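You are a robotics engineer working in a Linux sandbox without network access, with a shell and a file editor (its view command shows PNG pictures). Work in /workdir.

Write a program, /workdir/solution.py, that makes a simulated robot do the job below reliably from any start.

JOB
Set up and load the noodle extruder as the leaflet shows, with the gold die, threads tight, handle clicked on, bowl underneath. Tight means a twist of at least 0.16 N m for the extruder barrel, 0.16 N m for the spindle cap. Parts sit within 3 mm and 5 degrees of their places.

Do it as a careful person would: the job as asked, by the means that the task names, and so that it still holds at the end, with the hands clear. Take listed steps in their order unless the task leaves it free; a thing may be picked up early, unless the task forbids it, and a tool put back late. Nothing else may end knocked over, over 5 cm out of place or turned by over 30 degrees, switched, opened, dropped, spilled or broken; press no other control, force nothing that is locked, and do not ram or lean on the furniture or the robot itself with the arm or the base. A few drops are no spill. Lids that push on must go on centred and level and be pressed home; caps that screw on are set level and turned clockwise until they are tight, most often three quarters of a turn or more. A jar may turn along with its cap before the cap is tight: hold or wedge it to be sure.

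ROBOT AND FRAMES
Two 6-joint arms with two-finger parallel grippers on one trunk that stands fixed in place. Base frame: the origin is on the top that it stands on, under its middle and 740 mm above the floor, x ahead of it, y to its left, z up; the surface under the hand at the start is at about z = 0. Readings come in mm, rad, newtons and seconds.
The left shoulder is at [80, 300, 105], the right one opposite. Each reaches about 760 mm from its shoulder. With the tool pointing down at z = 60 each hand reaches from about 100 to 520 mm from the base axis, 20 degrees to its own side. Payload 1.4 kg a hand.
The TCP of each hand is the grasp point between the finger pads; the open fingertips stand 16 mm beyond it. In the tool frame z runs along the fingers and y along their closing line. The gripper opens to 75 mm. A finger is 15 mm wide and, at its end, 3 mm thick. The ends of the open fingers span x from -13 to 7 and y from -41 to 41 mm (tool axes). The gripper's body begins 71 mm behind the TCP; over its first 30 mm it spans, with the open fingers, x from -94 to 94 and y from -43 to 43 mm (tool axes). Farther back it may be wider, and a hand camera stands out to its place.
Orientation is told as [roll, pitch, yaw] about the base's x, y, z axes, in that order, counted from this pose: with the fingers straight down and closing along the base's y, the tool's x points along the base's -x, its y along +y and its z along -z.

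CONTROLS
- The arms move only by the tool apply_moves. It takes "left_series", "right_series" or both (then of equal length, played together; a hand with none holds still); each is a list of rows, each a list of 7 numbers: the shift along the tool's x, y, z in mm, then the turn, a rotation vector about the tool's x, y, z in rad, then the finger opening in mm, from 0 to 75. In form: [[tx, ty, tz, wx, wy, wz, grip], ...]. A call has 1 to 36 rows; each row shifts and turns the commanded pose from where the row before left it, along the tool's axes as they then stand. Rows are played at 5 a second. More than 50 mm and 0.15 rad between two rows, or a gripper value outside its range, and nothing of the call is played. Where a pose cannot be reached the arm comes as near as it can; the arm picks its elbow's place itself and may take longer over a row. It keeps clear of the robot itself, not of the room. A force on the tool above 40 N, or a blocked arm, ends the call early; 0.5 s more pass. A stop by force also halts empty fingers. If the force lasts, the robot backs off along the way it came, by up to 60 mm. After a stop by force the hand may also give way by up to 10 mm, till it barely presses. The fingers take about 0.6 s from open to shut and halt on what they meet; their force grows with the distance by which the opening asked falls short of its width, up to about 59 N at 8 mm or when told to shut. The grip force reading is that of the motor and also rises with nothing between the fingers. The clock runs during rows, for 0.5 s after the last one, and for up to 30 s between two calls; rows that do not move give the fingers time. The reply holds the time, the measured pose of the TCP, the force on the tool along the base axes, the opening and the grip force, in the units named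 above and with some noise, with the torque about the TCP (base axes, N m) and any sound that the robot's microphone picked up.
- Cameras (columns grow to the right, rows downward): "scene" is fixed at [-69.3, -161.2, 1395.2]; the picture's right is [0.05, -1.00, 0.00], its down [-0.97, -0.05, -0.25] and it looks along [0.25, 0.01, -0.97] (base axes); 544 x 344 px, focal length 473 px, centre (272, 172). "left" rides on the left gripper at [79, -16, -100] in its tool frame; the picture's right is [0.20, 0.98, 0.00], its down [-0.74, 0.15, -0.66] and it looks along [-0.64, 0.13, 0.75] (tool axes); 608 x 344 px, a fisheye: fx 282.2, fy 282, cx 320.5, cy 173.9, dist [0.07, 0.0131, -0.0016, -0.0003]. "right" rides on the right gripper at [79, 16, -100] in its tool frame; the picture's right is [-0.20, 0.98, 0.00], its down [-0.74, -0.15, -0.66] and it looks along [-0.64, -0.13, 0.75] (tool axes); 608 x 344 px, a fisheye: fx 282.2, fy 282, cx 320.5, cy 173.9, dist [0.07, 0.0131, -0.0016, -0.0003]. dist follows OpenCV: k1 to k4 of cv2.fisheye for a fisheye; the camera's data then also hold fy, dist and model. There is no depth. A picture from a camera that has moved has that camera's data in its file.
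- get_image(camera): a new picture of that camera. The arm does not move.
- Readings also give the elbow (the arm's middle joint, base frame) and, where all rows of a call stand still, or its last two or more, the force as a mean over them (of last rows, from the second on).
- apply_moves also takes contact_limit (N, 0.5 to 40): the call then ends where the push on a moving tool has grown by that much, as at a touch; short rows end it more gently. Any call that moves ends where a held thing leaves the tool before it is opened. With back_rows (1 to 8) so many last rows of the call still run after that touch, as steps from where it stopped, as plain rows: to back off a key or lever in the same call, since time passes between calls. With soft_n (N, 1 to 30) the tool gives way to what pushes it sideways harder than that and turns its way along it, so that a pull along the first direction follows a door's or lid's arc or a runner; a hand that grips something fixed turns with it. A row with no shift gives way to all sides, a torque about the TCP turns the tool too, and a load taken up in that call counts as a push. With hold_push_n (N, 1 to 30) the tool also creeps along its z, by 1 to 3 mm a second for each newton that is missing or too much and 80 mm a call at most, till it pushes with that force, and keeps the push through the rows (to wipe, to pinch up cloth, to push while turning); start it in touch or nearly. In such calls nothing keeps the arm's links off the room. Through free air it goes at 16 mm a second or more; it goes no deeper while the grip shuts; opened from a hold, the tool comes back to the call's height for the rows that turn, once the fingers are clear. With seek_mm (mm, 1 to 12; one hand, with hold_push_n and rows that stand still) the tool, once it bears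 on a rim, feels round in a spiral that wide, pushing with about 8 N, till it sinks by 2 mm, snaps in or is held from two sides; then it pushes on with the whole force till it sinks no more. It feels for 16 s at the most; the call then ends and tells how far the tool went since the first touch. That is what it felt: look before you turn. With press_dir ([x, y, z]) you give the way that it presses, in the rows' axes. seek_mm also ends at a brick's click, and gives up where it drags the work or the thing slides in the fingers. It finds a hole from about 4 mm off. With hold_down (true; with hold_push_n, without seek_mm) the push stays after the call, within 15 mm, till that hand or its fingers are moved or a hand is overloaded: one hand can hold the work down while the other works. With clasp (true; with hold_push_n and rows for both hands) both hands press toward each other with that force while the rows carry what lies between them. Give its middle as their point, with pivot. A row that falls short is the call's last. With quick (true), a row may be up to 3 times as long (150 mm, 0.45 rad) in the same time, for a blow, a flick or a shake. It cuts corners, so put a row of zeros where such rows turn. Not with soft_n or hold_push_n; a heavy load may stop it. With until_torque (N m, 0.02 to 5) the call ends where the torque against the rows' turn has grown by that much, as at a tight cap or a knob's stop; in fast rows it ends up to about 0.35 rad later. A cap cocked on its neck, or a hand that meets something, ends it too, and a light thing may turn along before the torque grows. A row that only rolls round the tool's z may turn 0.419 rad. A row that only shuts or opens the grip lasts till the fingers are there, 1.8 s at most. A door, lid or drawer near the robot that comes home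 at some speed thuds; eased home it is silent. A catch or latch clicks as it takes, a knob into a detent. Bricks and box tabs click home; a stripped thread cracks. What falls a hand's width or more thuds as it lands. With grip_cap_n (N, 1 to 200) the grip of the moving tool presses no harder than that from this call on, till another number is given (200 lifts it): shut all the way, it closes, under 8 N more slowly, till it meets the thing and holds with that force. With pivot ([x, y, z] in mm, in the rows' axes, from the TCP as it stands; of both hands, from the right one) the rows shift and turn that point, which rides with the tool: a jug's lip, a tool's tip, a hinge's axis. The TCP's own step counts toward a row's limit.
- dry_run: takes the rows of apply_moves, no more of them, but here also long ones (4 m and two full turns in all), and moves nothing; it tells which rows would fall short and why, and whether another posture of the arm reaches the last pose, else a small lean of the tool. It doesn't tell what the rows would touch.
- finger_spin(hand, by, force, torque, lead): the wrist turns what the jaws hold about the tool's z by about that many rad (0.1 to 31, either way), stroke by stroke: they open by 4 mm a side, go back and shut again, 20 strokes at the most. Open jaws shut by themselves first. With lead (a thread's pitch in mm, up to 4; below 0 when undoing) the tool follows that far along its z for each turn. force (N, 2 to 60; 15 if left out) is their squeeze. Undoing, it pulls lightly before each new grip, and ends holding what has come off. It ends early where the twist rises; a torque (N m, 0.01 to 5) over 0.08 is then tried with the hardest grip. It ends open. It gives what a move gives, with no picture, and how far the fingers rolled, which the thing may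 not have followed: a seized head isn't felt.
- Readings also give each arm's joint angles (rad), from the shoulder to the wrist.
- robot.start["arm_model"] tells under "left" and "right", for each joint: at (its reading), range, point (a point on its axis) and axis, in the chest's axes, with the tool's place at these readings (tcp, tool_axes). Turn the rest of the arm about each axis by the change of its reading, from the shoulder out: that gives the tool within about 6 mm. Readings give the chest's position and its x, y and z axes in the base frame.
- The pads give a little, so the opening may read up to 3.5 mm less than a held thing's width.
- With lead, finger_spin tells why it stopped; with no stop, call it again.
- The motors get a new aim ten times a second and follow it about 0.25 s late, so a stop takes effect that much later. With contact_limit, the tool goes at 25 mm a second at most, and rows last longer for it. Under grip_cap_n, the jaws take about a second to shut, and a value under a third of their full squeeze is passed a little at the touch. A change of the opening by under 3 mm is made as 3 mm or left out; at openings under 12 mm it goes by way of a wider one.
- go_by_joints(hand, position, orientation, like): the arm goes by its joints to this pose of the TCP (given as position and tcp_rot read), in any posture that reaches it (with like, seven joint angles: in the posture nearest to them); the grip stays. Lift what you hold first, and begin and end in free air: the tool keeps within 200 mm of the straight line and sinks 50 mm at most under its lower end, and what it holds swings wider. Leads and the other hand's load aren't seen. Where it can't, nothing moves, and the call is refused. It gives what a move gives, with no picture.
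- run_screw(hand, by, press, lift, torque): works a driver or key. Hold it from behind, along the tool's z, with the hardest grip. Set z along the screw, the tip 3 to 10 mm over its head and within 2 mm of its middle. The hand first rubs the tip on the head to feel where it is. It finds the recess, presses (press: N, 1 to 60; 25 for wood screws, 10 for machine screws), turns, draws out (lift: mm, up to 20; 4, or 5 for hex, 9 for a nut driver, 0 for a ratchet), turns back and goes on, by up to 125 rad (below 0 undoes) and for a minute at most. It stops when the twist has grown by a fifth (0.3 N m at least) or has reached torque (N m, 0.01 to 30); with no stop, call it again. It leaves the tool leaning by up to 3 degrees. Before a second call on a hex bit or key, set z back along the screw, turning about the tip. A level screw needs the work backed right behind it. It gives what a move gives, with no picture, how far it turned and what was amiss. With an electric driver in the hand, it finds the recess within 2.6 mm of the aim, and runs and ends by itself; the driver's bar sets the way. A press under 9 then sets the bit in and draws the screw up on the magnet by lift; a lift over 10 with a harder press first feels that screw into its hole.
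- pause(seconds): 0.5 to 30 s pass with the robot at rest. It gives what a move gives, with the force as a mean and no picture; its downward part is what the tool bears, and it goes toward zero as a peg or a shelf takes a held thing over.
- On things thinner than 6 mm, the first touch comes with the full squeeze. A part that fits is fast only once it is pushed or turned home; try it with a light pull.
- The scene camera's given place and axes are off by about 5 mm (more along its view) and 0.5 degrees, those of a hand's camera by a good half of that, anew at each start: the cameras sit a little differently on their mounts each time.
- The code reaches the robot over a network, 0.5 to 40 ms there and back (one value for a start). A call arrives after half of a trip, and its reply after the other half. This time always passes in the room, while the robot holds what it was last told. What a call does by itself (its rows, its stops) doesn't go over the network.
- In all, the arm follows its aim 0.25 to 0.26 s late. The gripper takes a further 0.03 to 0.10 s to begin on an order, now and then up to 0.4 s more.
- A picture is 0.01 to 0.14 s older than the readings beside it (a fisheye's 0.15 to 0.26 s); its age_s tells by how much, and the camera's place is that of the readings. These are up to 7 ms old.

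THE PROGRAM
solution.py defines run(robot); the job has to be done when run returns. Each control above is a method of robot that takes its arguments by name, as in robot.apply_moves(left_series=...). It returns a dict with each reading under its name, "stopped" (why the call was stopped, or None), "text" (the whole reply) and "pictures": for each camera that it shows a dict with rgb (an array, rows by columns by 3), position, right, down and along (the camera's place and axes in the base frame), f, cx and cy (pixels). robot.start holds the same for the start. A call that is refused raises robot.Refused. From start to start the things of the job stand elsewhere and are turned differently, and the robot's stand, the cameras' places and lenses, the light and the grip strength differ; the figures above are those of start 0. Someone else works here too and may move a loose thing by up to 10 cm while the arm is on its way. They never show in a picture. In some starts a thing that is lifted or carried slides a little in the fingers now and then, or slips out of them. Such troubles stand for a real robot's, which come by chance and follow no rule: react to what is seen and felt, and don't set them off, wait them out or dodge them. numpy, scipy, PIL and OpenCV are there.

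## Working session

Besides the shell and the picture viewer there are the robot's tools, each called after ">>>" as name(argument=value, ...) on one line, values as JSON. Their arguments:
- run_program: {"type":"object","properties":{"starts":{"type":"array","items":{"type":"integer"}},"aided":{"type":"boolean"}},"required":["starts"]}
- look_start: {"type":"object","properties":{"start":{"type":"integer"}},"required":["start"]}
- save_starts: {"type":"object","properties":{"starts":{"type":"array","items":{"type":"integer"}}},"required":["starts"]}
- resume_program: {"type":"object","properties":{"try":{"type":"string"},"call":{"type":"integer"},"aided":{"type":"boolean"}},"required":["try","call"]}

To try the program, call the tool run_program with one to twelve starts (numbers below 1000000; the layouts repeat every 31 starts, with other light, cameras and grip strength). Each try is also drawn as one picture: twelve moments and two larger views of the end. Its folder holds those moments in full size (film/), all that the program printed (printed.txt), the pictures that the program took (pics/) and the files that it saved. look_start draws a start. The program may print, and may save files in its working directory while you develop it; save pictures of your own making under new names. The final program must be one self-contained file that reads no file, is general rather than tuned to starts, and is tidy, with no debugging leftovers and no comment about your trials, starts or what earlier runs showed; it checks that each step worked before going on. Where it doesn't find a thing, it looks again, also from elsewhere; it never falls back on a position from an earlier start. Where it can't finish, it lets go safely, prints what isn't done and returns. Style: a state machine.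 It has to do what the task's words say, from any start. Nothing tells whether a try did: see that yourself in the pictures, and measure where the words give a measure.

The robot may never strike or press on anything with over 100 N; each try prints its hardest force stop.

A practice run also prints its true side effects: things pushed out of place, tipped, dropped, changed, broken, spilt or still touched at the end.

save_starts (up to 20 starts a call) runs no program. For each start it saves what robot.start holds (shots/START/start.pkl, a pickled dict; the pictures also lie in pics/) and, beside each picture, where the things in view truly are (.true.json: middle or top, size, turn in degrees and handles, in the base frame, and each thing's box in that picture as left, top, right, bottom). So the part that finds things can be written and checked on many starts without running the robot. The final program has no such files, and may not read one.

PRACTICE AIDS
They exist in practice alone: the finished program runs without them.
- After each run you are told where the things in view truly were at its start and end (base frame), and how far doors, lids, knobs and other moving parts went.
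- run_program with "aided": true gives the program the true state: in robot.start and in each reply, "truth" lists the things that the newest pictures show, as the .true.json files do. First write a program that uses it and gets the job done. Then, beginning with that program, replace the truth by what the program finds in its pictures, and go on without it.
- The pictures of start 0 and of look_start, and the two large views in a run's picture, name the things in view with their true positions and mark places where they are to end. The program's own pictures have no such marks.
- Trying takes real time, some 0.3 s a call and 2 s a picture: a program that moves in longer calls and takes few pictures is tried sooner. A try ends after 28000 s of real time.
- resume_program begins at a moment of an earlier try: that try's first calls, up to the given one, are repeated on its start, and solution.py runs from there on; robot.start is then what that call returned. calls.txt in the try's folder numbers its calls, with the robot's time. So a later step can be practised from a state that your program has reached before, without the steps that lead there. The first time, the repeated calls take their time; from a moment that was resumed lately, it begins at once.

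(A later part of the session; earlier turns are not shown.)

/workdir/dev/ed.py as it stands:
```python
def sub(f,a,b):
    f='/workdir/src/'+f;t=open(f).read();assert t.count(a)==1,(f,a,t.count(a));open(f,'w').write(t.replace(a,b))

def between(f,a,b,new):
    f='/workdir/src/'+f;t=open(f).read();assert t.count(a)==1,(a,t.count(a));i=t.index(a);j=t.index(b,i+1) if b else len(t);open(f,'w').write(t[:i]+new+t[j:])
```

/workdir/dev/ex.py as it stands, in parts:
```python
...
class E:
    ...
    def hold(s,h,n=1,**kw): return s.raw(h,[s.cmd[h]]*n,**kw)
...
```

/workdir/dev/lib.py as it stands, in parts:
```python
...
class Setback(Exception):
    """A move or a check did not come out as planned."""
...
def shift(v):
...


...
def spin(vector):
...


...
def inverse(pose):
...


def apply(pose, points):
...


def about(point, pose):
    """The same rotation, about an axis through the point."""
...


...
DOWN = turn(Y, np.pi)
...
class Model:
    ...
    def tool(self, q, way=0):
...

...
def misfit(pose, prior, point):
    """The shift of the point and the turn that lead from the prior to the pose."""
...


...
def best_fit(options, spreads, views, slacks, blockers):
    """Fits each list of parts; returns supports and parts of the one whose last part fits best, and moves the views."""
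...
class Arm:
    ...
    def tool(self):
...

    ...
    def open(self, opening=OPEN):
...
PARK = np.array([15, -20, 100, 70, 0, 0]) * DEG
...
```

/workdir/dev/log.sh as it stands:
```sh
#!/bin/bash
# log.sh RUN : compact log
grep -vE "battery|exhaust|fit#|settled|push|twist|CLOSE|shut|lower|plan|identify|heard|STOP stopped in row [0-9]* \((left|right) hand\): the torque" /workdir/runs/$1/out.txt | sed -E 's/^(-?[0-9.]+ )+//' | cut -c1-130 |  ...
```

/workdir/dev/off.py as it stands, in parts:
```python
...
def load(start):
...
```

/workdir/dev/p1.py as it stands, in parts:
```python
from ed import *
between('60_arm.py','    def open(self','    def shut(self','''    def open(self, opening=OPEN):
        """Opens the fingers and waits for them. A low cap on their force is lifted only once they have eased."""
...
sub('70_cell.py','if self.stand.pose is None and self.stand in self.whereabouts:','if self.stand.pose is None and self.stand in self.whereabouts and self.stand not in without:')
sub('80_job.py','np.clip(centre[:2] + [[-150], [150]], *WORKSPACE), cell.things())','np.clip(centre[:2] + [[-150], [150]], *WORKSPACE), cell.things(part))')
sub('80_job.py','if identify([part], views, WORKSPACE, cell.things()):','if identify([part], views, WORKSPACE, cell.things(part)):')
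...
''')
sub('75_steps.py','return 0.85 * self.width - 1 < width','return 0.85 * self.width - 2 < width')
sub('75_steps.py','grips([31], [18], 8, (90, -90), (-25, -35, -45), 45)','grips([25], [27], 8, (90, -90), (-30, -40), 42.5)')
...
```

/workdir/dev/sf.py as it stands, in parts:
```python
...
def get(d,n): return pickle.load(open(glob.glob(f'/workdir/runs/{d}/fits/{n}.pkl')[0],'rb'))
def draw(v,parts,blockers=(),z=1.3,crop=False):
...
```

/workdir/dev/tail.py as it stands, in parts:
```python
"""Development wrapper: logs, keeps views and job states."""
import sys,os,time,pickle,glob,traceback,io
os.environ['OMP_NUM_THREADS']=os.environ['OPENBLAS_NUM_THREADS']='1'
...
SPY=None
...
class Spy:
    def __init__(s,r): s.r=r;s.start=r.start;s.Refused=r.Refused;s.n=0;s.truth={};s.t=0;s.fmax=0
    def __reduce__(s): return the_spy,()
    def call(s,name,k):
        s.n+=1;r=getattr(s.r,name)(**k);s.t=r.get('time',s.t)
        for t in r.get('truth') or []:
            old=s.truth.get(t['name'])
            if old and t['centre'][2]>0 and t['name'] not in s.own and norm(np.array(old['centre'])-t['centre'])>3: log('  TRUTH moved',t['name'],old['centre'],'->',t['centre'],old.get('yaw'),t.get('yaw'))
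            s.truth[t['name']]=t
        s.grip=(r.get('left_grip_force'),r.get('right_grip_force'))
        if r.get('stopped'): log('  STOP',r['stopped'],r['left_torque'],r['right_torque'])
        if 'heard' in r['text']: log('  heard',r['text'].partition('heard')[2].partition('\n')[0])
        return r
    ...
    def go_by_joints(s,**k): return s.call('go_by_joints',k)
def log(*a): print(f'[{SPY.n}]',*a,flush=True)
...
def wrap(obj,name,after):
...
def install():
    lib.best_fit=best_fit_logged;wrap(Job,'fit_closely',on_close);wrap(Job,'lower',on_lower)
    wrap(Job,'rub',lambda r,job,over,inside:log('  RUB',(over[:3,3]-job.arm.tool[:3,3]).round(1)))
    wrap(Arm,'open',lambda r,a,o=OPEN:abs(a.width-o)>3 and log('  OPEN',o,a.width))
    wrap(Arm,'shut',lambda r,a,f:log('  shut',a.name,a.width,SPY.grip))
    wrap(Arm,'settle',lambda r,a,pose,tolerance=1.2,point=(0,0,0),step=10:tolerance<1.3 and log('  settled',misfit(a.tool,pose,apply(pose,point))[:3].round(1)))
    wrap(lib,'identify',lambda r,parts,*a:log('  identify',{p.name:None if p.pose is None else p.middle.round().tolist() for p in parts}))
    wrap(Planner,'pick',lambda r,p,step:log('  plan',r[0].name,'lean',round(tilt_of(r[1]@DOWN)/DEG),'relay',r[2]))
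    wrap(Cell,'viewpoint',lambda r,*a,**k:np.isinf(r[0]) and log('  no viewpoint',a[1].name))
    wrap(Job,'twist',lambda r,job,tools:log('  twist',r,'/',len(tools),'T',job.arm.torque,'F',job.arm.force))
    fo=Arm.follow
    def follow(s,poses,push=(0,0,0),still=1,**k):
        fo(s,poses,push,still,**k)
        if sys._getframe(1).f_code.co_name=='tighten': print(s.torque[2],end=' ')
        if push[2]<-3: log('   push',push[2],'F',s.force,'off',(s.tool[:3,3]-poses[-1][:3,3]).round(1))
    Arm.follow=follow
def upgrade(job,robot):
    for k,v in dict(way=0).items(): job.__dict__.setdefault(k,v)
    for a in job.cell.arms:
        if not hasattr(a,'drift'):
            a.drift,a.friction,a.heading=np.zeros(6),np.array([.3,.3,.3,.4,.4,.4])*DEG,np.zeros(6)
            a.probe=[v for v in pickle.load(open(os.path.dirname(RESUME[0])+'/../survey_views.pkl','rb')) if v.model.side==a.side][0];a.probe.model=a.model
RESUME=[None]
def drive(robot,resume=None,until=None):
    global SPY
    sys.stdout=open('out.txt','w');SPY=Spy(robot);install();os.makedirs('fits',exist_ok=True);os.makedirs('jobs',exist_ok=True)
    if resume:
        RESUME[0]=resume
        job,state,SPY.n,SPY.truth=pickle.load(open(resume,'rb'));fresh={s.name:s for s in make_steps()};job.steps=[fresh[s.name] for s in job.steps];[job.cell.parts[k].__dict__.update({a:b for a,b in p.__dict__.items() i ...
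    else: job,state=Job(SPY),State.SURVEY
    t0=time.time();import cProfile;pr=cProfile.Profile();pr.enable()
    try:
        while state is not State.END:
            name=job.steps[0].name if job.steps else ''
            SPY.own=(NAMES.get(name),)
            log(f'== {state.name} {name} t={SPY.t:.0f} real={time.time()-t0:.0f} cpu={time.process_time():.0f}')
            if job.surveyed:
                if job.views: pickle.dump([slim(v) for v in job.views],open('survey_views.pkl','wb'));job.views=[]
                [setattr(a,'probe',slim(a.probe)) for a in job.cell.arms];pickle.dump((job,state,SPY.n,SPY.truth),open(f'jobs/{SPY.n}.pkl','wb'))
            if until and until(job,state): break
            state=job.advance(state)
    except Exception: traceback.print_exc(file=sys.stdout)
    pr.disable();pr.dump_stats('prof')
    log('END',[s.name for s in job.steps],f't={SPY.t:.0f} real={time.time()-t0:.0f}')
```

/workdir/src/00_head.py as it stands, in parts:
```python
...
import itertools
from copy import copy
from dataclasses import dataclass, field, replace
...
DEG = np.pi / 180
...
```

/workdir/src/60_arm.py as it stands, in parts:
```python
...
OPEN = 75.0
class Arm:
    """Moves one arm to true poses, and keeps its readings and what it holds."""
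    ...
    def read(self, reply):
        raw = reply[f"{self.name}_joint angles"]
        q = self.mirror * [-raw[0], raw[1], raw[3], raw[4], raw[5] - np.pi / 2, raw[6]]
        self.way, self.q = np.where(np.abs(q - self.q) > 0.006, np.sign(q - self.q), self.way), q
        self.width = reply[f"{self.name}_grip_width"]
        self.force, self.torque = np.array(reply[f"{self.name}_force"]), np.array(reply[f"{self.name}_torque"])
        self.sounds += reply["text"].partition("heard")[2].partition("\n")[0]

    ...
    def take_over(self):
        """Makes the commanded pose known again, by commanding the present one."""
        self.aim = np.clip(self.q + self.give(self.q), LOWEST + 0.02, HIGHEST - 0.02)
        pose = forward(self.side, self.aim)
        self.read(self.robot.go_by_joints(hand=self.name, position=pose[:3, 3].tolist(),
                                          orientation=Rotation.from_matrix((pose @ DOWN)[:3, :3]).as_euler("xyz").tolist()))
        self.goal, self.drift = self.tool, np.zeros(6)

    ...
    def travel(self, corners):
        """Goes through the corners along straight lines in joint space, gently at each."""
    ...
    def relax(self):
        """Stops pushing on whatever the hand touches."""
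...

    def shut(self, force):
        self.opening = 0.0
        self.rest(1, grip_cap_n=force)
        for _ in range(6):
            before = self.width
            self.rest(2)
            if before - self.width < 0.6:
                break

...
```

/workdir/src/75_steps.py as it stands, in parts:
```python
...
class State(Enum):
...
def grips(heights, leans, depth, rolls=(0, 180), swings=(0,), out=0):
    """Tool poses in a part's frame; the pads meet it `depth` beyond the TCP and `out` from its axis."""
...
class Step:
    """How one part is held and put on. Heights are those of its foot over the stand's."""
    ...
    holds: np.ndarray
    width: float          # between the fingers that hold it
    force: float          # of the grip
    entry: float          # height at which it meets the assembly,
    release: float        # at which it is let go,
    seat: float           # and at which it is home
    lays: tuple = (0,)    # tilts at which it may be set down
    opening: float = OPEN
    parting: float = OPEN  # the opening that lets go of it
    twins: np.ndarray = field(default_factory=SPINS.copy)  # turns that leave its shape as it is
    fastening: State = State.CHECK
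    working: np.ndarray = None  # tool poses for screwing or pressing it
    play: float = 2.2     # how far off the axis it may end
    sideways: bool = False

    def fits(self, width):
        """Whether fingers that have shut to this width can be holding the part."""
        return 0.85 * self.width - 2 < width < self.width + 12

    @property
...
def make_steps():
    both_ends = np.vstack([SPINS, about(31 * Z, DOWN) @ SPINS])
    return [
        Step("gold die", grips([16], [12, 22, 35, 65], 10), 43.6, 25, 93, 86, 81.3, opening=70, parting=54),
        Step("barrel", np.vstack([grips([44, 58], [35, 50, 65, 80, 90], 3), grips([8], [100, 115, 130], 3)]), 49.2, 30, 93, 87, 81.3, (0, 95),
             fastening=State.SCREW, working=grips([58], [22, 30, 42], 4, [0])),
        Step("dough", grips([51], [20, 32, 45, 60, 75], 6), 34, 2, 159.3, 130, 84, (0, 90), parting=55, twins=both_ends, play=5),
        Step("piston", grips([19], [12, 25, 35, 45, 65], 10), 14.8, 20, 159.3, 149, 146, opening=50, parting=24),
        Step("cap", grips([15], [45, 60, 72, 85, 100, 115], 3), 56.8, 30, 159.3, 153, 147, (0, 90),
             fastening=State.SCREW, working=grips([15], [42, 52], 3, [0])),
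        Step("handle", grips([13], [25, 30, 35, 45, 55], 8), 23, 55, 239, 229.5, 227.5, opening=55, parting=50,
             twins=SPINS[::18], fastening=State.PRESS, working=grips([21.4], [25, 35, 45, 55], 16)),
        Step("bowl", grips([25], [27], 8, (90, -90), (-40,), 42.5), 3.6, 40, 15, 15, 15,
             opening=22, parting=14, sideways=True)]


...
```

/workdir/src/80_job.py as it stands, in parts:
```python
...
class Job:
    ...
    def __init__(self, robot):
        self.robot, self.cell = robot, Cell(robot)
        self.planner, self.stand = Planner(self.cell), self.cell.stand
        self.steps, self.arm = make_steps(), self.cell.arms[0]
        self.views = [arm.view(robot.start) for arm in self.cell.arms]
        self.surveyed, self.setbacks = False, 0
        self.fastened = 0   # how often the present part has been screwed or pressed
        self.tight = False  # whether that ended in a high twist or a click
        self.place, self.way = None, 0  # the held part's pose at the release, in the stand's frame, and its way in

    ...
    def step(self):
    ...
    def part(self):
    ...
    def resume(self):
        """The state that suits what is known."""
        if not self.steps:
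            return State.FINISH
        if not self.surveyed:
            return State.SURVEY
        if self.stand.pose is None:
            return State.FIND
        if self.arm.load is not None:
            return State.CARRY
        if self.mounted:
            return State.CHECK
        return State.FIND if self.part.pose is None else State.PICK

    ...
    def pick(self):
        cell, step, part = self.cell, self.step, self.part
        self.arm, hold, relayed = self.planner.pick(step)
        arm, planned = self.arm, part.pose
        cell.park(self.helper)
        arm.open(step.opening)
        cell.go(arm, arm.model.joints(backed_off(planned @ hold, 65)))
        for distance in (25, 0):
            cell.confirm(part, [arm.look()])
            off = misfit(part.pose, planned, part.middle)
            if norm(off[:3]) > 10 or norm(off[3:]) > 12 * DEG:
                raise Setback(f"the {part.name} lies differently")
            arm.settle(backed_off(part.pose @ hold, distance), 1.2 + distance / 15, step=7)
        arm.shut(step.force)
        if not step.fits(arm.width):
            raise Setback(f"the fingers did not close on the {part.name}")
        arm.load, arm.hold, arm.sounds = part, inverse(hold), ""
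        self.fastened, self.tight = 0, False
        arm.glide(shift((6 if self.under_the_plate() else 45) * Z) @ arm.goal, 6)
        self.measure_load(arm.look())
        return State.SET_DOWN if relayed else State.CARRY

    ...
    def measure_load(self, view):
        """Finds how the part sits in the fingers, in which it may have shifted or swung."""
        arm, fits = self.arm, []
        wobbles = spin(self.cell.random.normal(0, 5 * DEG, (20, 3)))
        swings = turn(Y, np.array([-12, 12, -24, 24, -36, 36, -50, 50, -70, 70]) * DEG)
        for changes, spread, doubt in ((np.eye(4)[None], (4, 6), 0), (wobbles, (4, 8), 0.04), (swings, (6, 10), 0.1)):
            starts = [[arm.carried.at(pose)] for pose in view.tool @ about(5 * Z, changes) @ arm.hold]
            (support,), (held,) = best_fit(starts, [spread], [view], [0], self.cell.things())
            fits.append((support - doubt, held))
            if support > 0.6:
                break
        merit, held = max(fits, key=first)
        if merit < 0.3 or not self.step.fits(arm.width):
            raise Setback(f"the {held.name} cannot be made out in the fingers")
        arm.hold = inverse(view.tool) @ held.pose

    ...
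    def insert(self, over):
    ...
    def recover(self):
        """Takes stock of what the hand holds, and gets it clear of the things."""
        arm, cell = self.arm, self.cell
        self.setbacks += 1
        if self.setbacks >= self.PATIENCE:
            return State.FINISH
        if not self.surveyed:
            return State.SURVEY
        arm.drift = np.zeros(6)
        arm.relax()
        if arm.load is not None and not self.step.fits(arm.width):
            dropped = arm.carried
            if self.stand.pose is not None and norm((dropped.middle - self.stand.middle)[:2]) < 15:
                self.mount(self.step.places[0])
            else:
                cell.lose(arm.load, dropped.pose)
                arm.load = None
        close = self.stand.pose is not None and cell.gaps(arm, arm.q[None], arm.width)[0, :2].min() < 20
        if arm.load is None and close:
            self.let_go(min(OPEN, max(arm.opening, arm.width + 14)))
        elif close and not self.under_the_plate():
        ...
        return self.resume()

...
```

```bash
cd /workdir; cat dev/t37.py dev/t19.py; cat build.py; for s in 63 65; do dev/log.sh 040_start$s | tail -30; done
```

```text
from rv import *
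def sd(shape,P):
    if not isinstance(shape,Lathe): return shape.distance(P)
    p=np.c_[norm(P[:,:2]),P[:,2]];pr=shape.profile
    if pr[0,0] and pr[-1,0]==0: pr=np.vstack([[0,pr[0,1]],pr])
    d=np.min([segment_distance(p,a,b) for a,b in zip(pr,np.roll(pr,-1,0)) if (a[0] or b[0]) and norm(a-b)>0],0)
    ins=np.array([cv2.pointPolygonTest(pr.astype(np.float32),(max(x,1e-3),y),False)>0 for x,y in p.tolist()])
    return np.where(ins,-d,d)
rng=np.random.default_rng(0)
def pts(o):
    out=[]
    for s in hand_solids(o,0):
        c=s.corners;i=rng.integers(len(c),size=(2,500));t=rng.uniform(size=(500,1));out+=[c,c[i[0]]*t+c[i[1]]*(1-t)]
    out.append([[x,s*(o/2+y),16] for x in(-8,7) for y in(0,3) for s in (1,-1)])
    return np.vstack(out)
parts=make_parts()
for st in make_steps():
    if st.name not in sys.argv[1:]: continue
    part=parts[st.name];P=pts(st.opening)
    for h in st.holds:
        g=[]
        for d in (65,45,25,12,0):
            W=apply(backed_off(h,d),P);e=np.min([sd(s,W) for s in part.shapes],0);g.append(round(e.min(),1))
        Q=pts(st.width+3);e2=np.min([sd(s,apply(h,Q)) for s in part.shapes],0)
        print(st.name,'lean',round(tilt_of(h@DOWN)/DEG),'xup',round(h[2,0],2),*g,'at',P[e.argmin()].round(),'low',W[:,2].min().round(1),'shut',e2.min().round(1),Q[e2.argmin()].round())
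from off import *
from t6 import Fake
rng=np.random.default_rng(int(sys.argv[1]))
def cell_of(k):
    tr={t['name']:t for f in glob.glob(f'/workdir/shots/{k}/pics/*.true.json') for t in (lambda j:j if isinstance(j,list) else j['things'])(json.load(open(f)))}
    c=Cell(Fake(k))
    for name,p in c.parts.items():
        if NAMES[name] not in tr: continue
        t=tr[NAMES[name]];hd=t['yaw']*DEG if not p.round else rng.uniform(0,6.3)
        R=turn(Z,hd)@turn(Y,t['tilt']*DEG);p.pose=shift(t['centre'])@R@shift(-np.array(MID[name],float))
    t=tr['noodle extruder leaflet'];L=shift(np.array(t['centre'])*[1,1,0])@turn(Z,t['yaw']*DEG)@shift(-96*Y)@turn(X,60*DEG)
    c.fixtures=[fixture('leaflet',[Box([-225,-50,-60],[225,320,2])],L)];return c,tr
if __name__=='__main__':
  for k in sys.argv[2:]:
    c,tr=cell_of(k);P=Planner(c);g=ground_grid(np.array([[130,-330],[450,600]]),20).reshape(-1,3)
    ok=np.ones(len(g),bool)
    for b in('extruder parts board','dough board'):
        if b in tr: t=tr[b];ok&=Box([-165,-65,-9],[165,65,9]).distance(apply(inverse(shift(t['centre'])@turn(Z,t['yaw']*DEG)),g))>50
    P.spots=g[ok];out=[];t0=time.time()
    for st in make_steps():
        p=c.parts[st.name]
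        if p.pose is not None:
            here,home=P.by_arm(st,p.pose),P.by_arm(st);tot=here+home;i=np.unravel_index(tot.argmin(),tot.shape)
            try: arm,tool,rel=P.pick(st);s=f'{st.name[:4]} {arm.name[0]}{i[1]} {tot.min():.1f}'+(' RELAY' if rel else '')
            except Setback as e: s=f'{st.name[:4]} FAIL({here.min():.1f},{home.min():.1f})'
        else: s=st.name[:4]+' ?'
        c.stand.shapes.append(p.at(shift(st.seat*Z)@turn(Z,np.pi/2)));p.pose=None
        if st.fastening is State.SCREW:
            try: a,gr,an=P.stroke(st);s+=f' s{a.name[0]}{len(an)*5}'
            except Setback: s+=' NOSTROKE'
        out.append(s)
    print(k,c.stand.pose[:2,3].round(),'%.0fs'%(time.time()-t0),' | '.join(out),flush=True)
import glob,sys
parts=[open(f).read().strip('\n') for f in sorted(glob.glob('/workdir/src/[0-9]*.py'))]
text='\n\n\n'.join(parts)+'\n'
open('/workdir/dev/lib.py','w').write(text)
if len(sys.argv)>1: open('/workdir/solution.py','w').write(text)
[0]SUR:gol [117]PIC:gol 
[132]   TRUTH moved extruder barrel [295.0, 400.0, 36.0] -> [279.0, 404.0, 36.0] 90.0 159.0
[132]   TRUTH moved spindle cap [236.0, 290.0, 37.0] -> [165.0, 212.0, 27.0] -142.0 63.0
[133]   TRUTH moved spindle cap [165.0, 212.0, 27.0] -> [127.0, 57.0, 27.0] 63.0 107.0
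[134]   TRUTH moved spindle cap [127.0, 57.0, 27.0] -> [129.0, 46.0, 27.0] 107.0 104.0
[135]CAR:gol [150]SEA:gol [176]CHE:gol [183]PIC:bar 
PICK: the barrel lies differently
[189]REC:bar [190]PIC:bar [204]CAR:bar [221]SEA:bar 
[243]   RUB [ 0.7  0.6 10.7]
[252]CHE:bar [259]SCR:bar [333]CHE:bar [340]PIC:dou [355]CAR:dou [374]SEA:dou [414]CHE:dou [421]PIC:pis [445]CAR:pis 
CARRY: the right hand is held back
[468]REC:pis [469]CAR:pis 
CARRY: the right hand is held back
[495]REC:pis [496]CAR:pis 
CARRY: the right hand is held back
[517]REC:pis [518]CAR:pis 
CARRY: the right hand is held back
[539]REC:pis [540]CAR:pis 
CARRY: the right hand is held back
[561]REC:pis [562]CAR:pis 
CARRY: the right hand is held back
[583]REC:pis [584]CAR:pis 
[584] END ['piston', 'cap', 'handle', 'bowl'] t=1134 real=1653
[0]SUR:gol [117]PIC:gol [134]CAR:gol [148]SEA:gol 
[180]   RUB [-0.  -0.3  8.9]
SEAT: the gold die does not go in
[188]REC:gol [190]CAR:gol [204]SEA:gol 
[239]   RUB [-0.2 -1.   8.9]
SEAT: the gold die does not go in
[247]REC:gol [249]CAR:gol [265]SEA:gol [289]CHE:gol [296]PIC:bar [315]CAR:bar [329]SEA:bar [353]CHE:bar [362]SCR:bar [433]CHE:bar [440]PIC:dou [456]CAR:dou [470]SEA:dou [494]CHE:dou [501]PIC:pis 
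PICK: the piston cannot be made out in the fingers
[516]REC:pis [517]CAR:pis 
CARRY: the piston cannot be made out in the fingers
[530]REC:pis [531]CAR:pis 
CARRY: the piston cannot be made out in the fingers
[543]REC:pis [544]CAR:pis 
CARRY: the piston cannot be made out in the fingers
[556]REC:pis [557]CAR:pis 
CARRY: the piston cannot be made out in the fingers
[569]REC:pis [570]CAR:pis 
CARRY: the piston cannot be made out in the fingers
[583]REC:pis [584]CAR:pis 
[584] END ['piston', 'cap', 'handle', 'bowl'] t=1157 real=1693
```

```bash
cd /workdir; ls runs/040_start63; sed -n 432,450p runs/040_start63/calls.txt | cut -c1-220; grep -n -A22 "== PICK piston" runs/040_start63/out.txt | cut -c1-170; cd dev; python3 t37.py piston "gold die"
```

```text
calls.txt
film
film.png
fits
jobs
out.txt
pics
printed.txt
prof
solution.py
432 908.3 s apply_moves
433 909.3 s apply_moves
434 910.2 s apply_moves
435 911.2 s apply_moves
436 912.1 s apply_moves
437 913.1 s apply_moves
438 914.0 s apply_moves
439 915.0 s apply_moves
440 916.0 s apply_moves
441 919.1 s apply_moves
442 920.0 s apply_moves
443 922.4 s apply_moves
444 923.3 s apply_moves
445 923.4 s get_image
446 932.3 s apply_moves
447 933.2 s apply_moves
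448 933.3 s get_image
449 942.5 s apply_moves
450 950.2 s apply_moves
120:[421] == PICK piston t=880 real=1273 cpu=101
121-[421]   plan right lean 45 relay False
122-[427]   fit#56 n2 piston 0.75 d[-1.4  1.2  0.9] r0.6
123-[430]   fit#57 n2 piston 0.80 d[0.4 1.1 0.2] r0.4
124-[440]   settled [-0.6  1.7  2.5]
125-[442]   shut right 14.9 (0.1, 16.2)
126-[445]   fit#58 n1 piston 0.53 d[-1.1 -0.5  0.7] r1.2
127-[445]   fit#59 n20 piston 0.53 d[-2.   0.   0.6] r7.1
128-[445]   fit#60 n10 piston 0.52 d[-4.  -1.8  0.6] r12.8
129-[445] == CARRY piston t=923 real=1322 cpu=104
130-[448]   fit#61 n2 stand 0.68 d[-0.3 -5.3 -1.7] r1.0
131-[458]   fit#62 n1 piston 0.53 d[0.1 0.9 0.1] r1.5
132-[458]   fit#63 n20 piston 0.54 d[0.7 1.4 0. ] r6.0
133-[458]   fit#64 n10 piston 0.52 d[-0.3 -1.8 -0.6] r10.2
134-[458]   fit#65 n1 stand 0.69 d[2.4 2.1 2.7] r0.1 piston 0.63 d[-0.  -0.  -0.1] r2.6
135-[458]   CLOSE#66 piston c [ -7.1 -16.3 222. ] tilt 2.6 true c [ -6.8 -17.1 220.5] tilt 3 eyes [130 -58 250] [-210   77  295] [-125 -157  237]
136-CARRY: the right hand is held back
137-[468] == RECOVER piston t=975 real=1396 cpu=109
138-[469] == CARRY piston t=976 real=1398 cpu=109
139-[472]   fit#67 n2 stand 0.73 d[-1.2 -0.7 -5.1] r0.4
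140-[480]   fit#68 n1 piston 0.50 d[-0.2 -1.5  0.1] r2.0
141-[480]   fit#69 n20 piston 0.52 d[ 0.8 -2.8 -0. ] r4.9
142-[480]   fit#70 n10 piston 0.51 d[-1.2 -4.4 -0.1] r10.2
gold die lean 12 xup -0.21 53.8 34.9 18.4 13.2 13.2 at [ 0. 35. 11.] low 8.7 shut 1.5 [  1. -23.  16.]
gold die lean 12 xup 0.21 53.7 34.8 18.4 13.2 13.2 at [ -1. -35.  16.] low 8.5 shut 1.5 [-0. 23. 11.]
gold die lean 22 xup -0.37 52.6 33.9 17.8 13.2 13.2 at [ 2. 35. 16.] low 7.8 shut 1.5 [ -1. -23.   8.]
gold die lean 22 xup 0.37 52.4 33.7 17.8 13.2 13.2 at [-3. 35. 16.] low 7.4 shut 1.5 [ -2. -23.  16.]
gold die lean 35 xup -0.57 51.1 32.7 17.2 13.2 13.2 at [  4. -35.  16.] low 7.1 shut 1.5 [ 1. 23. 12.]
gold die lean 35 xup 0.57 50.7 32.4 17.1 13.2 13.2 at [ -4. -35.  15.] low 6.5 shut 1.5 [-4. 23. 16.]
gold die lean 65 xup -0.91 47.8 30.3 16.2 13.2 13.2 at [-1. 35.  9.] low 7.1 shut 1.5 [ -3. -23.   9.]
gold die lean 65 xup 0.91 47.2 29.7 16.0 13.2 13.2 at [-7. 35. 13.] low -47.4 shut 1.5 [-1. 23. 10.]
piston lean 12 xup -0.21 56.5 38.2 22.5 14.8 4.3 at [ 6. 25. 16.] low 11.7 shut 1.3 [-1.  9.  8.]
piston lean 12 xup 0.21 56.5 38.2 22.5 14.7 4.3 at [-4. 25. 16.] low 11.5 shut 1.3 [-1. -9. 16.]
piston lean 25 xup -0.42 55.5 37.3 22.2 13.6 3.5 at [ 7. 25. 16.] low 10.6 shut 1.3 [ 0. -9. 11.]
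piston lean 25 xup 0.42 55.4 37.2 22.2 13.2 3.6 at [-8. 25. 16.] low 10.2 shut 0.9 [-8.  9. 16.]
piston lean 35 xup -0.57 54.8 36.7 21.8 12.8 3.2 at [ 7. 25. 16.] low 10.1 shut 0.8 [ 7.  9. 16.]
piston lean 35 xup 0.57 54.6 36.5 21.9 12.3 3.2 at [-8. 25. 16.] low 9.5 shut 0.2 [-8. -9. 16.]
piston lean 45 xup -0.71 54.2 36.2 21.5 12.1 3.1 at [ 7. 25. 16.] low 9.8 shut 0.5 [ 7.  9. 16.]
piston lean 45 xup 0.71 53.8 35.9 21.5 11.5 3.0 at [-8. 25. 16.] low -8.6 shut -0.2 [-8. -9. 16.]
piston lean 65 xup -0.91 53.1 35.3 21.1 11.4 3.2 at [ 7. 25. 16.] low 10.1 shut 0.8 [ 7.  9. 16.]
piston lean 65 xup 0.91 52.6 34.9 21.0 10.6 3.1 at [-8. 25. 16.] low -44.4 shut -2.7 [-18.  -9.  -0.]
```

```bash
cd /workdir; for r in runs/0[23][0-9]_start* runs/040*; do [ -f $r/out.txt ] && awk -v r=$r '/== PICK dough/{f=1} f&&/shut/{print r,$0;f=0}' $r/out.txt; done; grep -h "RUB" runs/035*/out.txt runs/040*/out.txt | wc -l; for s in 62 64 66 67 68 69; do echo $s; awk '/== SEAT handle/{f=1} /== CHECK handle/{f=0} f' runs/040_start$s/out.txt | grep -E "CLOSE|lower|RUB|SEAT|heard|settled" | cut -c1-120; done
```

```text
runs/031_start33 [342]   shut left 30.6
runs/031_start33 [356]   shut left 32.0
runs/032_start33 [342]   shut right 32.6 (0.0, 3.6)
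runs/032_start33 [405]   shut right 32.3 (0.0, 2.8)
runs/035_start46 [393]   shut right 31.3 (0.1, 5.2)
runs/035_start53 [353]   shut right 32.8 (0.1, 3.3)
runs/035_start61 [344]   shut right 31.9 (0.1, 4.3)
runs/040_start62 [351]   shut right 32.8 (0.2, 3.0)
runs/040_start63 [352]   shut right 32.9 (0.1, 2.8)
runs/040_start64 [352]   shut right 32.8 (0.1, 2.7)
runs/040_start65 [453]   shut right 32.8 (0.1, 3.0)
runs/040_start66 [368]   shut right 28.7 (0.1, 6.4)
runs/040_start67 [339]   shut right 32.7 (0.0, 2.8)
runs/040_start68 [328]   shut right 32.8 (0.0, 2.7)
runs/040_start69 [436]   shut right 32.8 (0.1, 3.3)
15
62
[716] == SEAT handle t=1513 real=2179 cpu=165
[724]   CLOSE#116 handle c [ -0.5  -1.9 256. ] tilt 0.6 true c [ -1.1  -1.  255.5] tilt 1 eyes [   5 -132  281] [-122 -2
[734]   settled [-0.1  0.   0. ]
[742]   lower 6.7/19.5 off [0.2 0.7] F [-0.9  1.1  6.4]
[754]   RUB [-1.9 -1.8  7.3]
[758]   lower 7.5/16.5 off [ 1.  -0.2] F [-0.7 -0.2  6.6]
SEAT: the handle does not go in
[772]   CLOSE#120 handle c [  0.8   3.  289. ] tilt 1.0 true c [ -0.1   3.  288.5] tilt 1 eyes [   7 -128  312] [-177  1
[775] == SEAT handle t=1588 real=2308 cpu=169
[783]   CLOSE#123 handle c [  0.5  -1.1 255.4] tilt 0.8 true c [ -0.1  -0.  254.5] tilt 1 eyes [   6 -131  280] [-140 -2
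[784]   settled [0.2 0.1 0.4]
[793]   lower 7.8/19.5 off [2.2 1.6] F [-2.5  0.1  3.5]
[805]   RUB [-2.4 -2.9  7.3]
[809]   lower 7.2/16.5 off [0.5 1. ] F [-1.2 -3.2  2.9]
SEAT: the handle does not go in
[823]   CLOSE#127 handle c [ -0.    1.6 286.8] tilt 1.2 true c [ -1.1   3.  286.5] tilt 1 eyes [   7 -128  310] [-168  1
[825] == SEAT handle t=1660 real=2425 cpu=174
[834]   CLOSE#130 handle c [ -0.2   2.1 254.5] tilt 1.2 true c [ -1.1   3.  254.5] tilt 1 eyes [   7 -128  278] [-121 -2
[836]   settled [ 0.4 -0.1 -0.2]
[845]   lower 8.5/19.5 off [0.2 0.2] F [-4.5 -2.1  3.6]
[846]   RUB [ 1.5 -0.3 18. ]
[846]   lower 18.0/16.5 off [-1.5  0.3] F [-2.9 -1.7 -2.2]
[853]   heard : snap
64
[675] == SEAT handle t=1393 real=2004 cpu=143
[683]   CLOSE#107 handle c [  2.1  -2.1 255.8] tilt 1.4 true c [  2.3  -1.1 255.5] tilt 1 eyes [   9 -132  280] [-137 -2
[691]   settled [ 0.3  0.2 -0.3]
[700]   lower 7.9/19.5 off [-0.7  0. ] F [-1.1  0.   5.8]
[701]   RUB [ 1.7  0.5 17.6]
[701]   lower 17.6/16.5 off [-1.7 -0.5] F [-0.5 -2.  -1.7]
[707]   heard : snap
66
[727] == SEAT handle t=1564 real=2252 cpu=170
[735]   CLOSE#104 handle c [ -1.6  -0.2 257.4] tilt 0.1 true c [ -1.3  -0.1 257.5] tilt 0 eyes [  27 -129  280] [ -70 -2
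[737]   settled [-0.   0.1  0.4]
[746]   lower 7.7/19.5 off [0.  0.4] F [-1.8 -0.4  5.8]
[758]   RUB [ 0.4 -0.4  7.3]
[762]   lower 7.2/16.5 off [1.9 0.8] F [-1.   0.3  7.3]
SEAT: the handle does not go in
[776]   CLOSE#108 handle c [ -0.5   2.  286.3] tilt 0.7 true c [  0.5   2.1 286.5] tilt 0 eyes [  29 -127  309] [-155  1
[780] == SEAT handle t=1636 real=2366 cpu=174
[788]   CLOSE#111 handle c [ -0.8   1.  258. ] tilt 1.0 true c [ -0.4   1.  258.5] tilt 0 eyes [  29 -128  280] [-145 -1
[797]   settled [0.2 0.3 0.2]
[811]   lower 17.8/19.5 off [ 0.1 -0.2] F [-2.   1.1  9.6]
[818]   heard : snap
67
[708] == SEAT handle t=1513 real=2168 cpu=159
[716]   CLOSE#118 handle c [ -1.6   1.  256.3] tilt 1.1 true c [ -1.3  -0.1 255.5] tilt 1 eyes [  14 -126  277] [ 187 -1
[719]   settled [ 0.4  0.1 -0.3]
[732]   lower 20.0/19.5 off [ 0.9 -0.4] F [-2.9 -0.6  3. ]
[738]   heard : snap
68
[623] == SEAT handle t=1340 real=1987 cpu=146
[630]   CLOSE#102 handle c [ -0.6  -0.6 256.8] tilt 0.6 true c [ -0.1  -0.9 256.5] tilt 1 eyes [  75 -112  282] [ -89 -2
[640]   settled [ 0.8 -0.2 -0.2]
[654]   lower 18.3/19.5 off [-0.7  0.5] F [2.  4.1 7.2]
[660]   heard : snap
69
[790] == SEAT handle t=1618 real=2390 cpu=184
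[798]   CLOSE#141 handle c [  2.1   1.  260.1] tilt 0.8 true c [  1.9   1.7 260.5] tilt 1 eyes [ -12 -135  280] [-133 -1
[808]   settled [-0.2  0.9  0.7]
[822]   lower 18.2/19.5 off [-1.   0.6] F [-0.9 -0.3  3.4]
[828]   heard : snap
```

```bash
cd /workdir/dev; cat > /tmp/e1.py <<'E'
from ed import *
sub('75_steps.py','grips([16], [12, 22, 35, 65], 10)','grips([19], [12, 22, 35, 65], 10)')
sub('75_steps.py','Step("piston", grips([19], [12, 25, 35, 45, 65], 10), 14.8,','Step("piston", np.vstack([grips([21.5], [12, 25, 35, 45], 10), grips([21.5], [65], 10, [0])]), 14.8,')
sub('75_steps.py','''    parting: float = OPEN  # the opening that lets go of it
''','''    closing: float = 0.0   # the opening asked for when it is gripped
    parting: float = OPEN  # the opening that lets go of it
''')
sub('75_steps.py','''    def fits(self, width):
        """Whether fingers that have shut to this width can be holding the part."""
        return 0.85 * self.width - 2 < width < self.width + 12
''','''    def held_by(self, arm):
        """Whether the fingers press on something as wide as the part."""
        return arm.grip > 0.8 and 0.85 * self.width - 2 < arm.width < self.width + 12
''')
sub('75_steps.py','(0, 90), parting=55, twins','(0, 90), closing=31.5, parting=55, twins')
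sub('60_arm.py','''        self.width = reply[f"{self.name}_grip_width"]
''','''        self.width, self.grip = reply[f"{self.name}_grip_width"], reply[f"{self.name}_grip_force"]
''')
sub('60_arm.py','''    def shut(self, force):
        self.opening = 0.0
''','''    def shut(self, force, opening=0.0):
        self.opening = opening
''')
sub('80_job.py','''        arm.shut(step.force)
        if not step.fits(arm.width):''','''        arm.shut(step.force, step.closing)
        if not step.held_by(arm):''')
sub('80_job.py','not self.step.fits(arm.width):\n            raise Setback(f"the {held','not self.step.held_by(arm):\n            raise Setback(f"the {held')
sub('80_job.py','''            if not step.fits(arm.width):''','''            if not step.held_by(arm):''')
sub('80_job.py','''not self.step.fits(arm.width):
            dropped''','''not self.step.held_by(arm):
            dropped''')
sub('80_job.py','''        self.fastened, self.tight = 0, False
        arm.glide''','''        self.picked, self.fastened, self.tight = self.setbacks, 0, False
        arm.glide''')
sub('80_job.py','''        self.fastened = 0   # how often''','''        self.picked = 0     # the count of setbacks when the present part was picked up
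        self.fastened = 0   # how often''')
sub('80_job.py','''            return State.CARRY
        if self.mounted:''','''            return State.CARRY if self.setbacks < self.picked + 3 else State.SET_DOWN
        if self.mounted:''')
sub('80_job.py','''        arm.drift = np.zeros(6)
        arm.relax()
''','''        for each in cell.arms:
            each.take_over()
''')
E
python3 /tmp/e1.py 2>&1 || PYTHONPATH=. python3 /tmp/e1.py; cd ..; python3 build.py; grep -n "fits(" src/*.py; grep -n -B3 -A12 "== PICK piston" runs/040_start65/out.txt | cut -c1-150; cat dev/rv.py dev/sf.py
```

```text
Traceback (most recent call last):
  File "/tmp/e1.py", line 1, in <module>
    from ed import *
ModuleNotFoundError: No module named 'ed'
132-[501]   fit#63 n2 stand 0.69 d[ 0.7  3.  -1. ] r0.6
133-[501]   fit#64 n3 stand 0.77 d[ 0.  -0.   0.3] r0.0 dough 0.80 d[ -1.8   1.1 -44.8] r0.2
134-[501]   CLOSE#65 dough c [ -0.8  -0.9 115.8] tilt 0.3 true c [ -1.1  -1.  114.5] tilt 0 eyes [159   1 301] [-141  -46  300]
135:[501] == PICK piston t=973 real=1413 cpu=111
136-[501]   plan right lean 35 relay False
137-[507]   fit#66 n2 piston 0.82 d[ 0.4 -0.2  0.2] r0.3
138-[510]   fit#67 n2 piston 0.81 d[-0.1  0.1 -0.7] r0.2
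139-[511]   settled [ 0.4 -1.   0. ]
140-[513]   shut right 14.2 (0.0, 16.9)
141-[516]   fit#68 n1 piston 0.29 d[-1.3  3.1 -0.8] r7.9
142-[516]   fit#69 n20 piston 0.32 d[-5.   3.7  3.3] r25.4
143-[516]   fit#70 n10 piston 0.32 d[-3.4  5.8 -0.1] r10.5
144-PICK: the piston cannot be made out in the fingers
145-[516] == RECOVER piston t=1006 real=1448 cpu=114
146-[517] == CARRY piston t=1009 real=1451 cpu=114
147-[521]   fit#71 n2 stand 0.70 d[-2.7 -2.4 -0.4] r0.3
"""rebuild views from a run's pics"""
import sys;sys.path.insert(0,'/workdir/dev')
from tail import *
def jobs_of(d): return sorted(glob.glob(f'/workdir/runs/{d}/jobs/*.pkl'),key=lambda f:int(f.split('/')[-1][:-4]))
def views_of(d,lo,hi,models,opening=75):
    V=[];prev={}
    for f in sorted(glob.glob(f'/workdir/runs/{d}/pics/*_*t.json'),key=lambda f:int(f.split('/')[-1].split('_')[0])):
        n,h=f.split('/')[-1][:-5].split('_');n=int(n)
        if not lo<=n<=hi: continue
        j=json.load(open(f));j['rgb']=cv2.imread(f[:-4]+'png')[...,::-1];C=shift(j['position']);C[:3,:3]=np.c_[j['right'],j['down'],j['along']]
        q=backward(SIDES[h],C@inverse(camera_mount(SIDES[h])));w=np.sign(q-prev.get(h,q));prev[h]=q
        V.append(View(j,models[h],q,w,opening));V[-1].n=n
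    return V
import json
def survey_of(d):
    f=f'/tmp/sv_{d}.pkl'
    if not os.path.exists(f):
        M={h:Model(s) for h,s in SIDES.items()};V=views_of(d,0,114,M);P,n=calibrate(V,list(M.values()))
        for m in M.values(): learn_table_tint(m,V)
        pickle.dump(([slim(v) for v in V],find_leaflet(P[n>2],np.random.default_rng(0))),open(f,'wb'))
    return pickle.load(open(f,'rb'))
"""show fits: sf.py rundir n[,m] ..."""
import sys,os;sys.path.insert(0,'/workdir/dev')
from off import *
def get(d,n): return pickle.load(open(glob.glob(f'/workdir/runs/{d}/fits/{n}.pkl')[0],'rb'))
def draw(v,parts,blockers=(),z=1.3,crop=False):
    im=cv2.resize(v.rgb[...,::-1],None,fx=z,fy=z,interpolation=cv2.INTER_CUBIC)
    for p,c in zip(parts,[(255,0,255),(0,0,255),(255,0,0)]):
        U=visible_edges(v,p,[b for b in blockers if b.name!=p.name],5)[1]
        for u in (U+.5)*z-.5: cv2.circle(im,(int(u[0]*8),int(u[1]*8)),8,c,-1,cv2.LINE_AA,3)
    return im[::-1,::-1]
if __name__=='__main__':
    rows=[];Z_=float(os.environ.get('Z',1));C=3 if Z_<=1 else 2
    for a in sys.argv[2:]:
        P,V,B=get(sys.argv[1],a)
        r=[draw(v,P,list(B)+P,Z_) for v in V]
        rows+=r
    while len(rows)%C: rows.append(rows[0]*0)
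    cv2.imwrite('/workdir/view/a.png',np.vstack([np.hstack(rows[i:i+C]) for i in range(0,len(rows),C)]))
```

```bash
cd /workdir/dev; cat > t38.py <<'E'
from sf import *
from rv import *
job,state,n,truth=pickle.load(open('/workdir/runs/040_start65/jobs/501.pkl','rb'))
P,V,B=get('040_start65',68);v=V[0];p=P[0]
j2=pickle.load(open('/workdir/runs/040_start65/jobs/516.pkl','rb'))[0];arm=j2.arm
print(arm.hold.round(2), j2.cell.parts['piston'].pose.round(2))
rng=np.random.default_rng(0);out=[]
for k in range(40):
    ch=shift(rng.normal(0,[3.5,1,3.5]))@about(5*Z,spin(rng.normal(0,5*DEG,3)))
    s,(h,)=best_fit([[p.at(v.tool@ch@arm.hold)]],[(4,8)],[v],[0],B)
    out.append((s[0],h));
out.sort(key=first,reverse=True)
for s,h in out[:8]:
    m=misfit(inverse(v.tool)@h.pose,arm.hold,apply(arm.hold,12*Z));print(round(s,2),m[:3].round(1),(m[3:]/DEG).round())
cv2.imwrite('/workdir/view/a.png',np.hstack([draw(v,[h],B,1.5) for h in (p.at(v.tool@arm.hold),out[0][1])]))
E
python3 t38.py
```

```text
[[-0.82 -0.   -0.57 10.9 ]
 [ 0.    1.    0.    0.  ]
 [ 0.57 -0.   -0.82 25.56]
 [ 0.    0.    0.    1.  ]] [[  -0.49   -0.82   -0.31  235.83]
 [   0.87   -0.5    -0.05 -135.55]
 [  -0.12   -0.3     0.95    3.52]
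 [   0.      0.      0.      1.  ]]
0.73 [-9.5 -0.1  4.4] [ 0. -4.  1.]
0.73 [-9.5 -0.1  4.4] [-5. -4. -6.]
0.73 [-9.6 -0.1  4.5] [ 1. -4.  3.]
0.72 [-9.6 -0.1  4.4] [-1. -4. -0.]
0.72 [-9.6 -0.1  4.5] [ 5. -4.  9.]
0.72 [-9.5 -0.1  4.4] [-1. -4. -1.]
0.72 [-9.5 -0.1  4.4] [ 0. -4.  1.]
0.71 [-9.5 -0.1  4.3] [ 1. -4.  3.]
```

View /workdir/view/a.png

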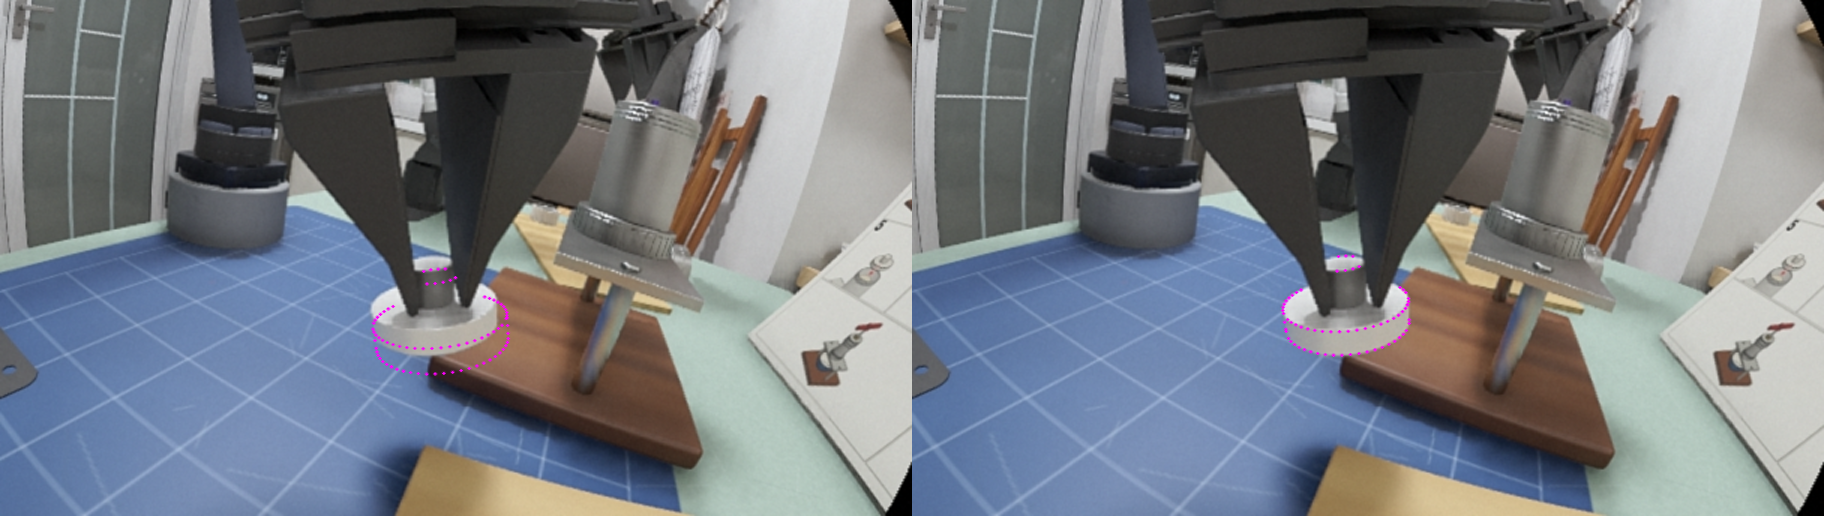

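```bash
cd /workdir/dev; cat > /tmp/e2.py <<'E'
from ed import *
sub('80_job.py','''        wobbles = spin(self.cell.random.normal(0, 5 * DEG, (20, 3)))
''','''        normal = self.cell.random.normal
        wobbles = shift(normal(0, [5, 1, 4], (30, 3))) @ spin(normal(0, 5 * DEG, (30, 3)))
''')
sub('60_arm.py','''        self.read(self.robot.go_by_joints(hand=self.name, position=pose[:3, 3].tolist(),
                                          orientation=Rotation.from_matrix((pose @ DOWN)[:3, :3]).as_euler("xyz").tolist()))
''','''        angles = Rotation.from_matrix((pose @ DOWN)[:3, :3]).as_euler("xyz")
        with suppress(self.robot.Refused):
            self.read(self.robot.go_by_joints(hand=self.name, position=pose[:3, 3].tolist(), orientation=angles.tolist()))
''')
sub('00_head.py','from copy import copy','from contextlib import suppress\nfrom copy import copy')
t=open('tail.py').read()
t=t.replace("""s.n+=1;r=getattr(s.r,name)(**k);s.t""","""s.n+=1
        try: r=getattr(s.r,name)(**k)
        except s.Refused as e: log('  REFUSED',name,e);raise
        for l in r['text'].split('\\n'):
            key=re.sub(r'[-\\d.]+','',l)
            if key not in s.lines and len(s.lines)<150: s.lines.add(key);s.n>3 and log('  TEXT',l[:300])
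        s.t""").replace("s.fmax=0","s.fmax=0;s.lines=set()").replace("import sys,os,","import re,sys,os,")
t=t.replace("wrap(Arm,'shut',lambda r,a,f:","wrap(Arm,'shut',lambda r,a,f,o=0:")
t=t.replace("dict(way=0)","dict(way=0,picked=0)").replace("""    for a in job.cell.arms:
        if not""","""    for a in job.cell.arms:
        a.__dict__.setdefault('grip',10)
        if not""")
t=t.replace("def drive(robot,resume=None,until=None):","def drive(robot,resume=None,until=None,prepare=None):").replace("    t0=time.time();import cProfile","    if prepare: state=prepare(job,state) or state\n    t0=time.time();import cProfile")
open('tail.py','w').write(t)
E
PYTHONPATH=. python3 /tmp/e2.py; cd ..; python3 build.py; cat > solution.py <<'E'
import sys;sys.path.insert(0,'/workdir/dev')
from tail import *
import tail
def prep(job,state):
    for a in job.cell.arms:
        a.read(tail.SPY.start);a.take_over();a.travel([PARK*a.mirror])
    job.steps=job.steps[3:]
    fo=Arm.play
    def play(s,aims,**k):
        fo(s,aims,**k);log('   lag',s.name,((s.q-aims[-1])/DEG).round(1),s.tool[:3,3].round())
    Arm.play=play
def run(robot): drive(robot,'/workdir/runs/040_start63/jobs/117.pkl',lambda job,state:state is State.SEAT or job.setbacks>1,prep)
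E
```

```text
(no output)
```

>>> run_program(starts=[63], aided=true)

```text
start 63: the program ran to its end; ended at 73 s after 30 calls; force stops 0; side effects: nx piston is still touched; picture: runs/041_start63/film.png
truly, at the start (base frame, mm): noodle extruder stand middle [276.0, 152.0, 47.0], turned -90.0 degrees; round hole die middle [373.0, 482.0, 15.0], turned -125.0 degrees; buckwheat dough roll middle [266.0, -79.0, 39.0], turned 114.0 degrees; extruder piston middle [97.0, -136.0, 12.0], turned 167.0 degrees; blue noodle bowl middle [269.0, -240.0, 26.0], turned -91.0 degrees; extruder barrel middle [295.0, 400.0, 36.0], turned 79.0 degrees; spindle cap middle [237.0, 292.0, 37.0], turned -74.0 degrees; spindle handle middle [276.0, -144.0, 19.0], turned -91.0 degrees; noodle extruder leaflet middle [514.0, 172.0, 133.0], turned -84.0 degrees; purple towel middle [591.0, -290.0, 23.0], its own corners [[595.0, -209.0, 3.0], [480.0, -307.0, 9.0], [691.0, -349.0, 3.0], [559.0, -216.0, 48.0]], 27% lying open; extruder parts board middle [289.0, 452.0, 4.0], turned -90.0 degrees; dough board middle [276.0, -138.0, 4.0], turned -91.0 degrees; slotted die middle [280.0, 580.0, 19.0], turned -90.0 degrees; noodle press thickness dial middle [798.0, 490.0, 150.0], turned to 0.0 degrees (shut 0.0, open 100.0)
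truly, at the end (base frame, mm): noodle extruder stand middle [276.0, 152.0, 47.0], turned -90.0 degrees; round hole die middle [373.0, 482.0, 15.0], turned -125.0 degrees; buckwheat dough roll middle [266.0, -79.0, 39.0], turned 114.0 degrees; extruder piston middle [276.0, 148.0, 199.0], turned -158.0 degrees; blue noodle bowl middle [269.0, -240.0, 26.0], turned -91.0 degrees; extruder barrel middle [295.0, 400.0, 36.0], turned 79.0 degrees; spindle cap middle [237.0, 292.0, 37.0], turned -74.0 degrees; spindle handle middle [276.0, -144.0, 19.0], turned -91.0 degrees; noodle extruder leaflet middle [514.0, 172.0, 133.0], turned -84.0 degrees; extruder parts board middle [289.0, 452.0, 4.0], turned -90.0 degrees; dough board middle [276.0, -138.0, 4.0], turned -91.0 degrees; slotted die middle [280.0, 580.0, 19.0], turned -90.0 degrees
truly, parts that move: noodle press thickness dial turns from 0 (shut) to 100 (open) degrees: 0 at the start, 0 to 0 on the way, 0 at the end
```

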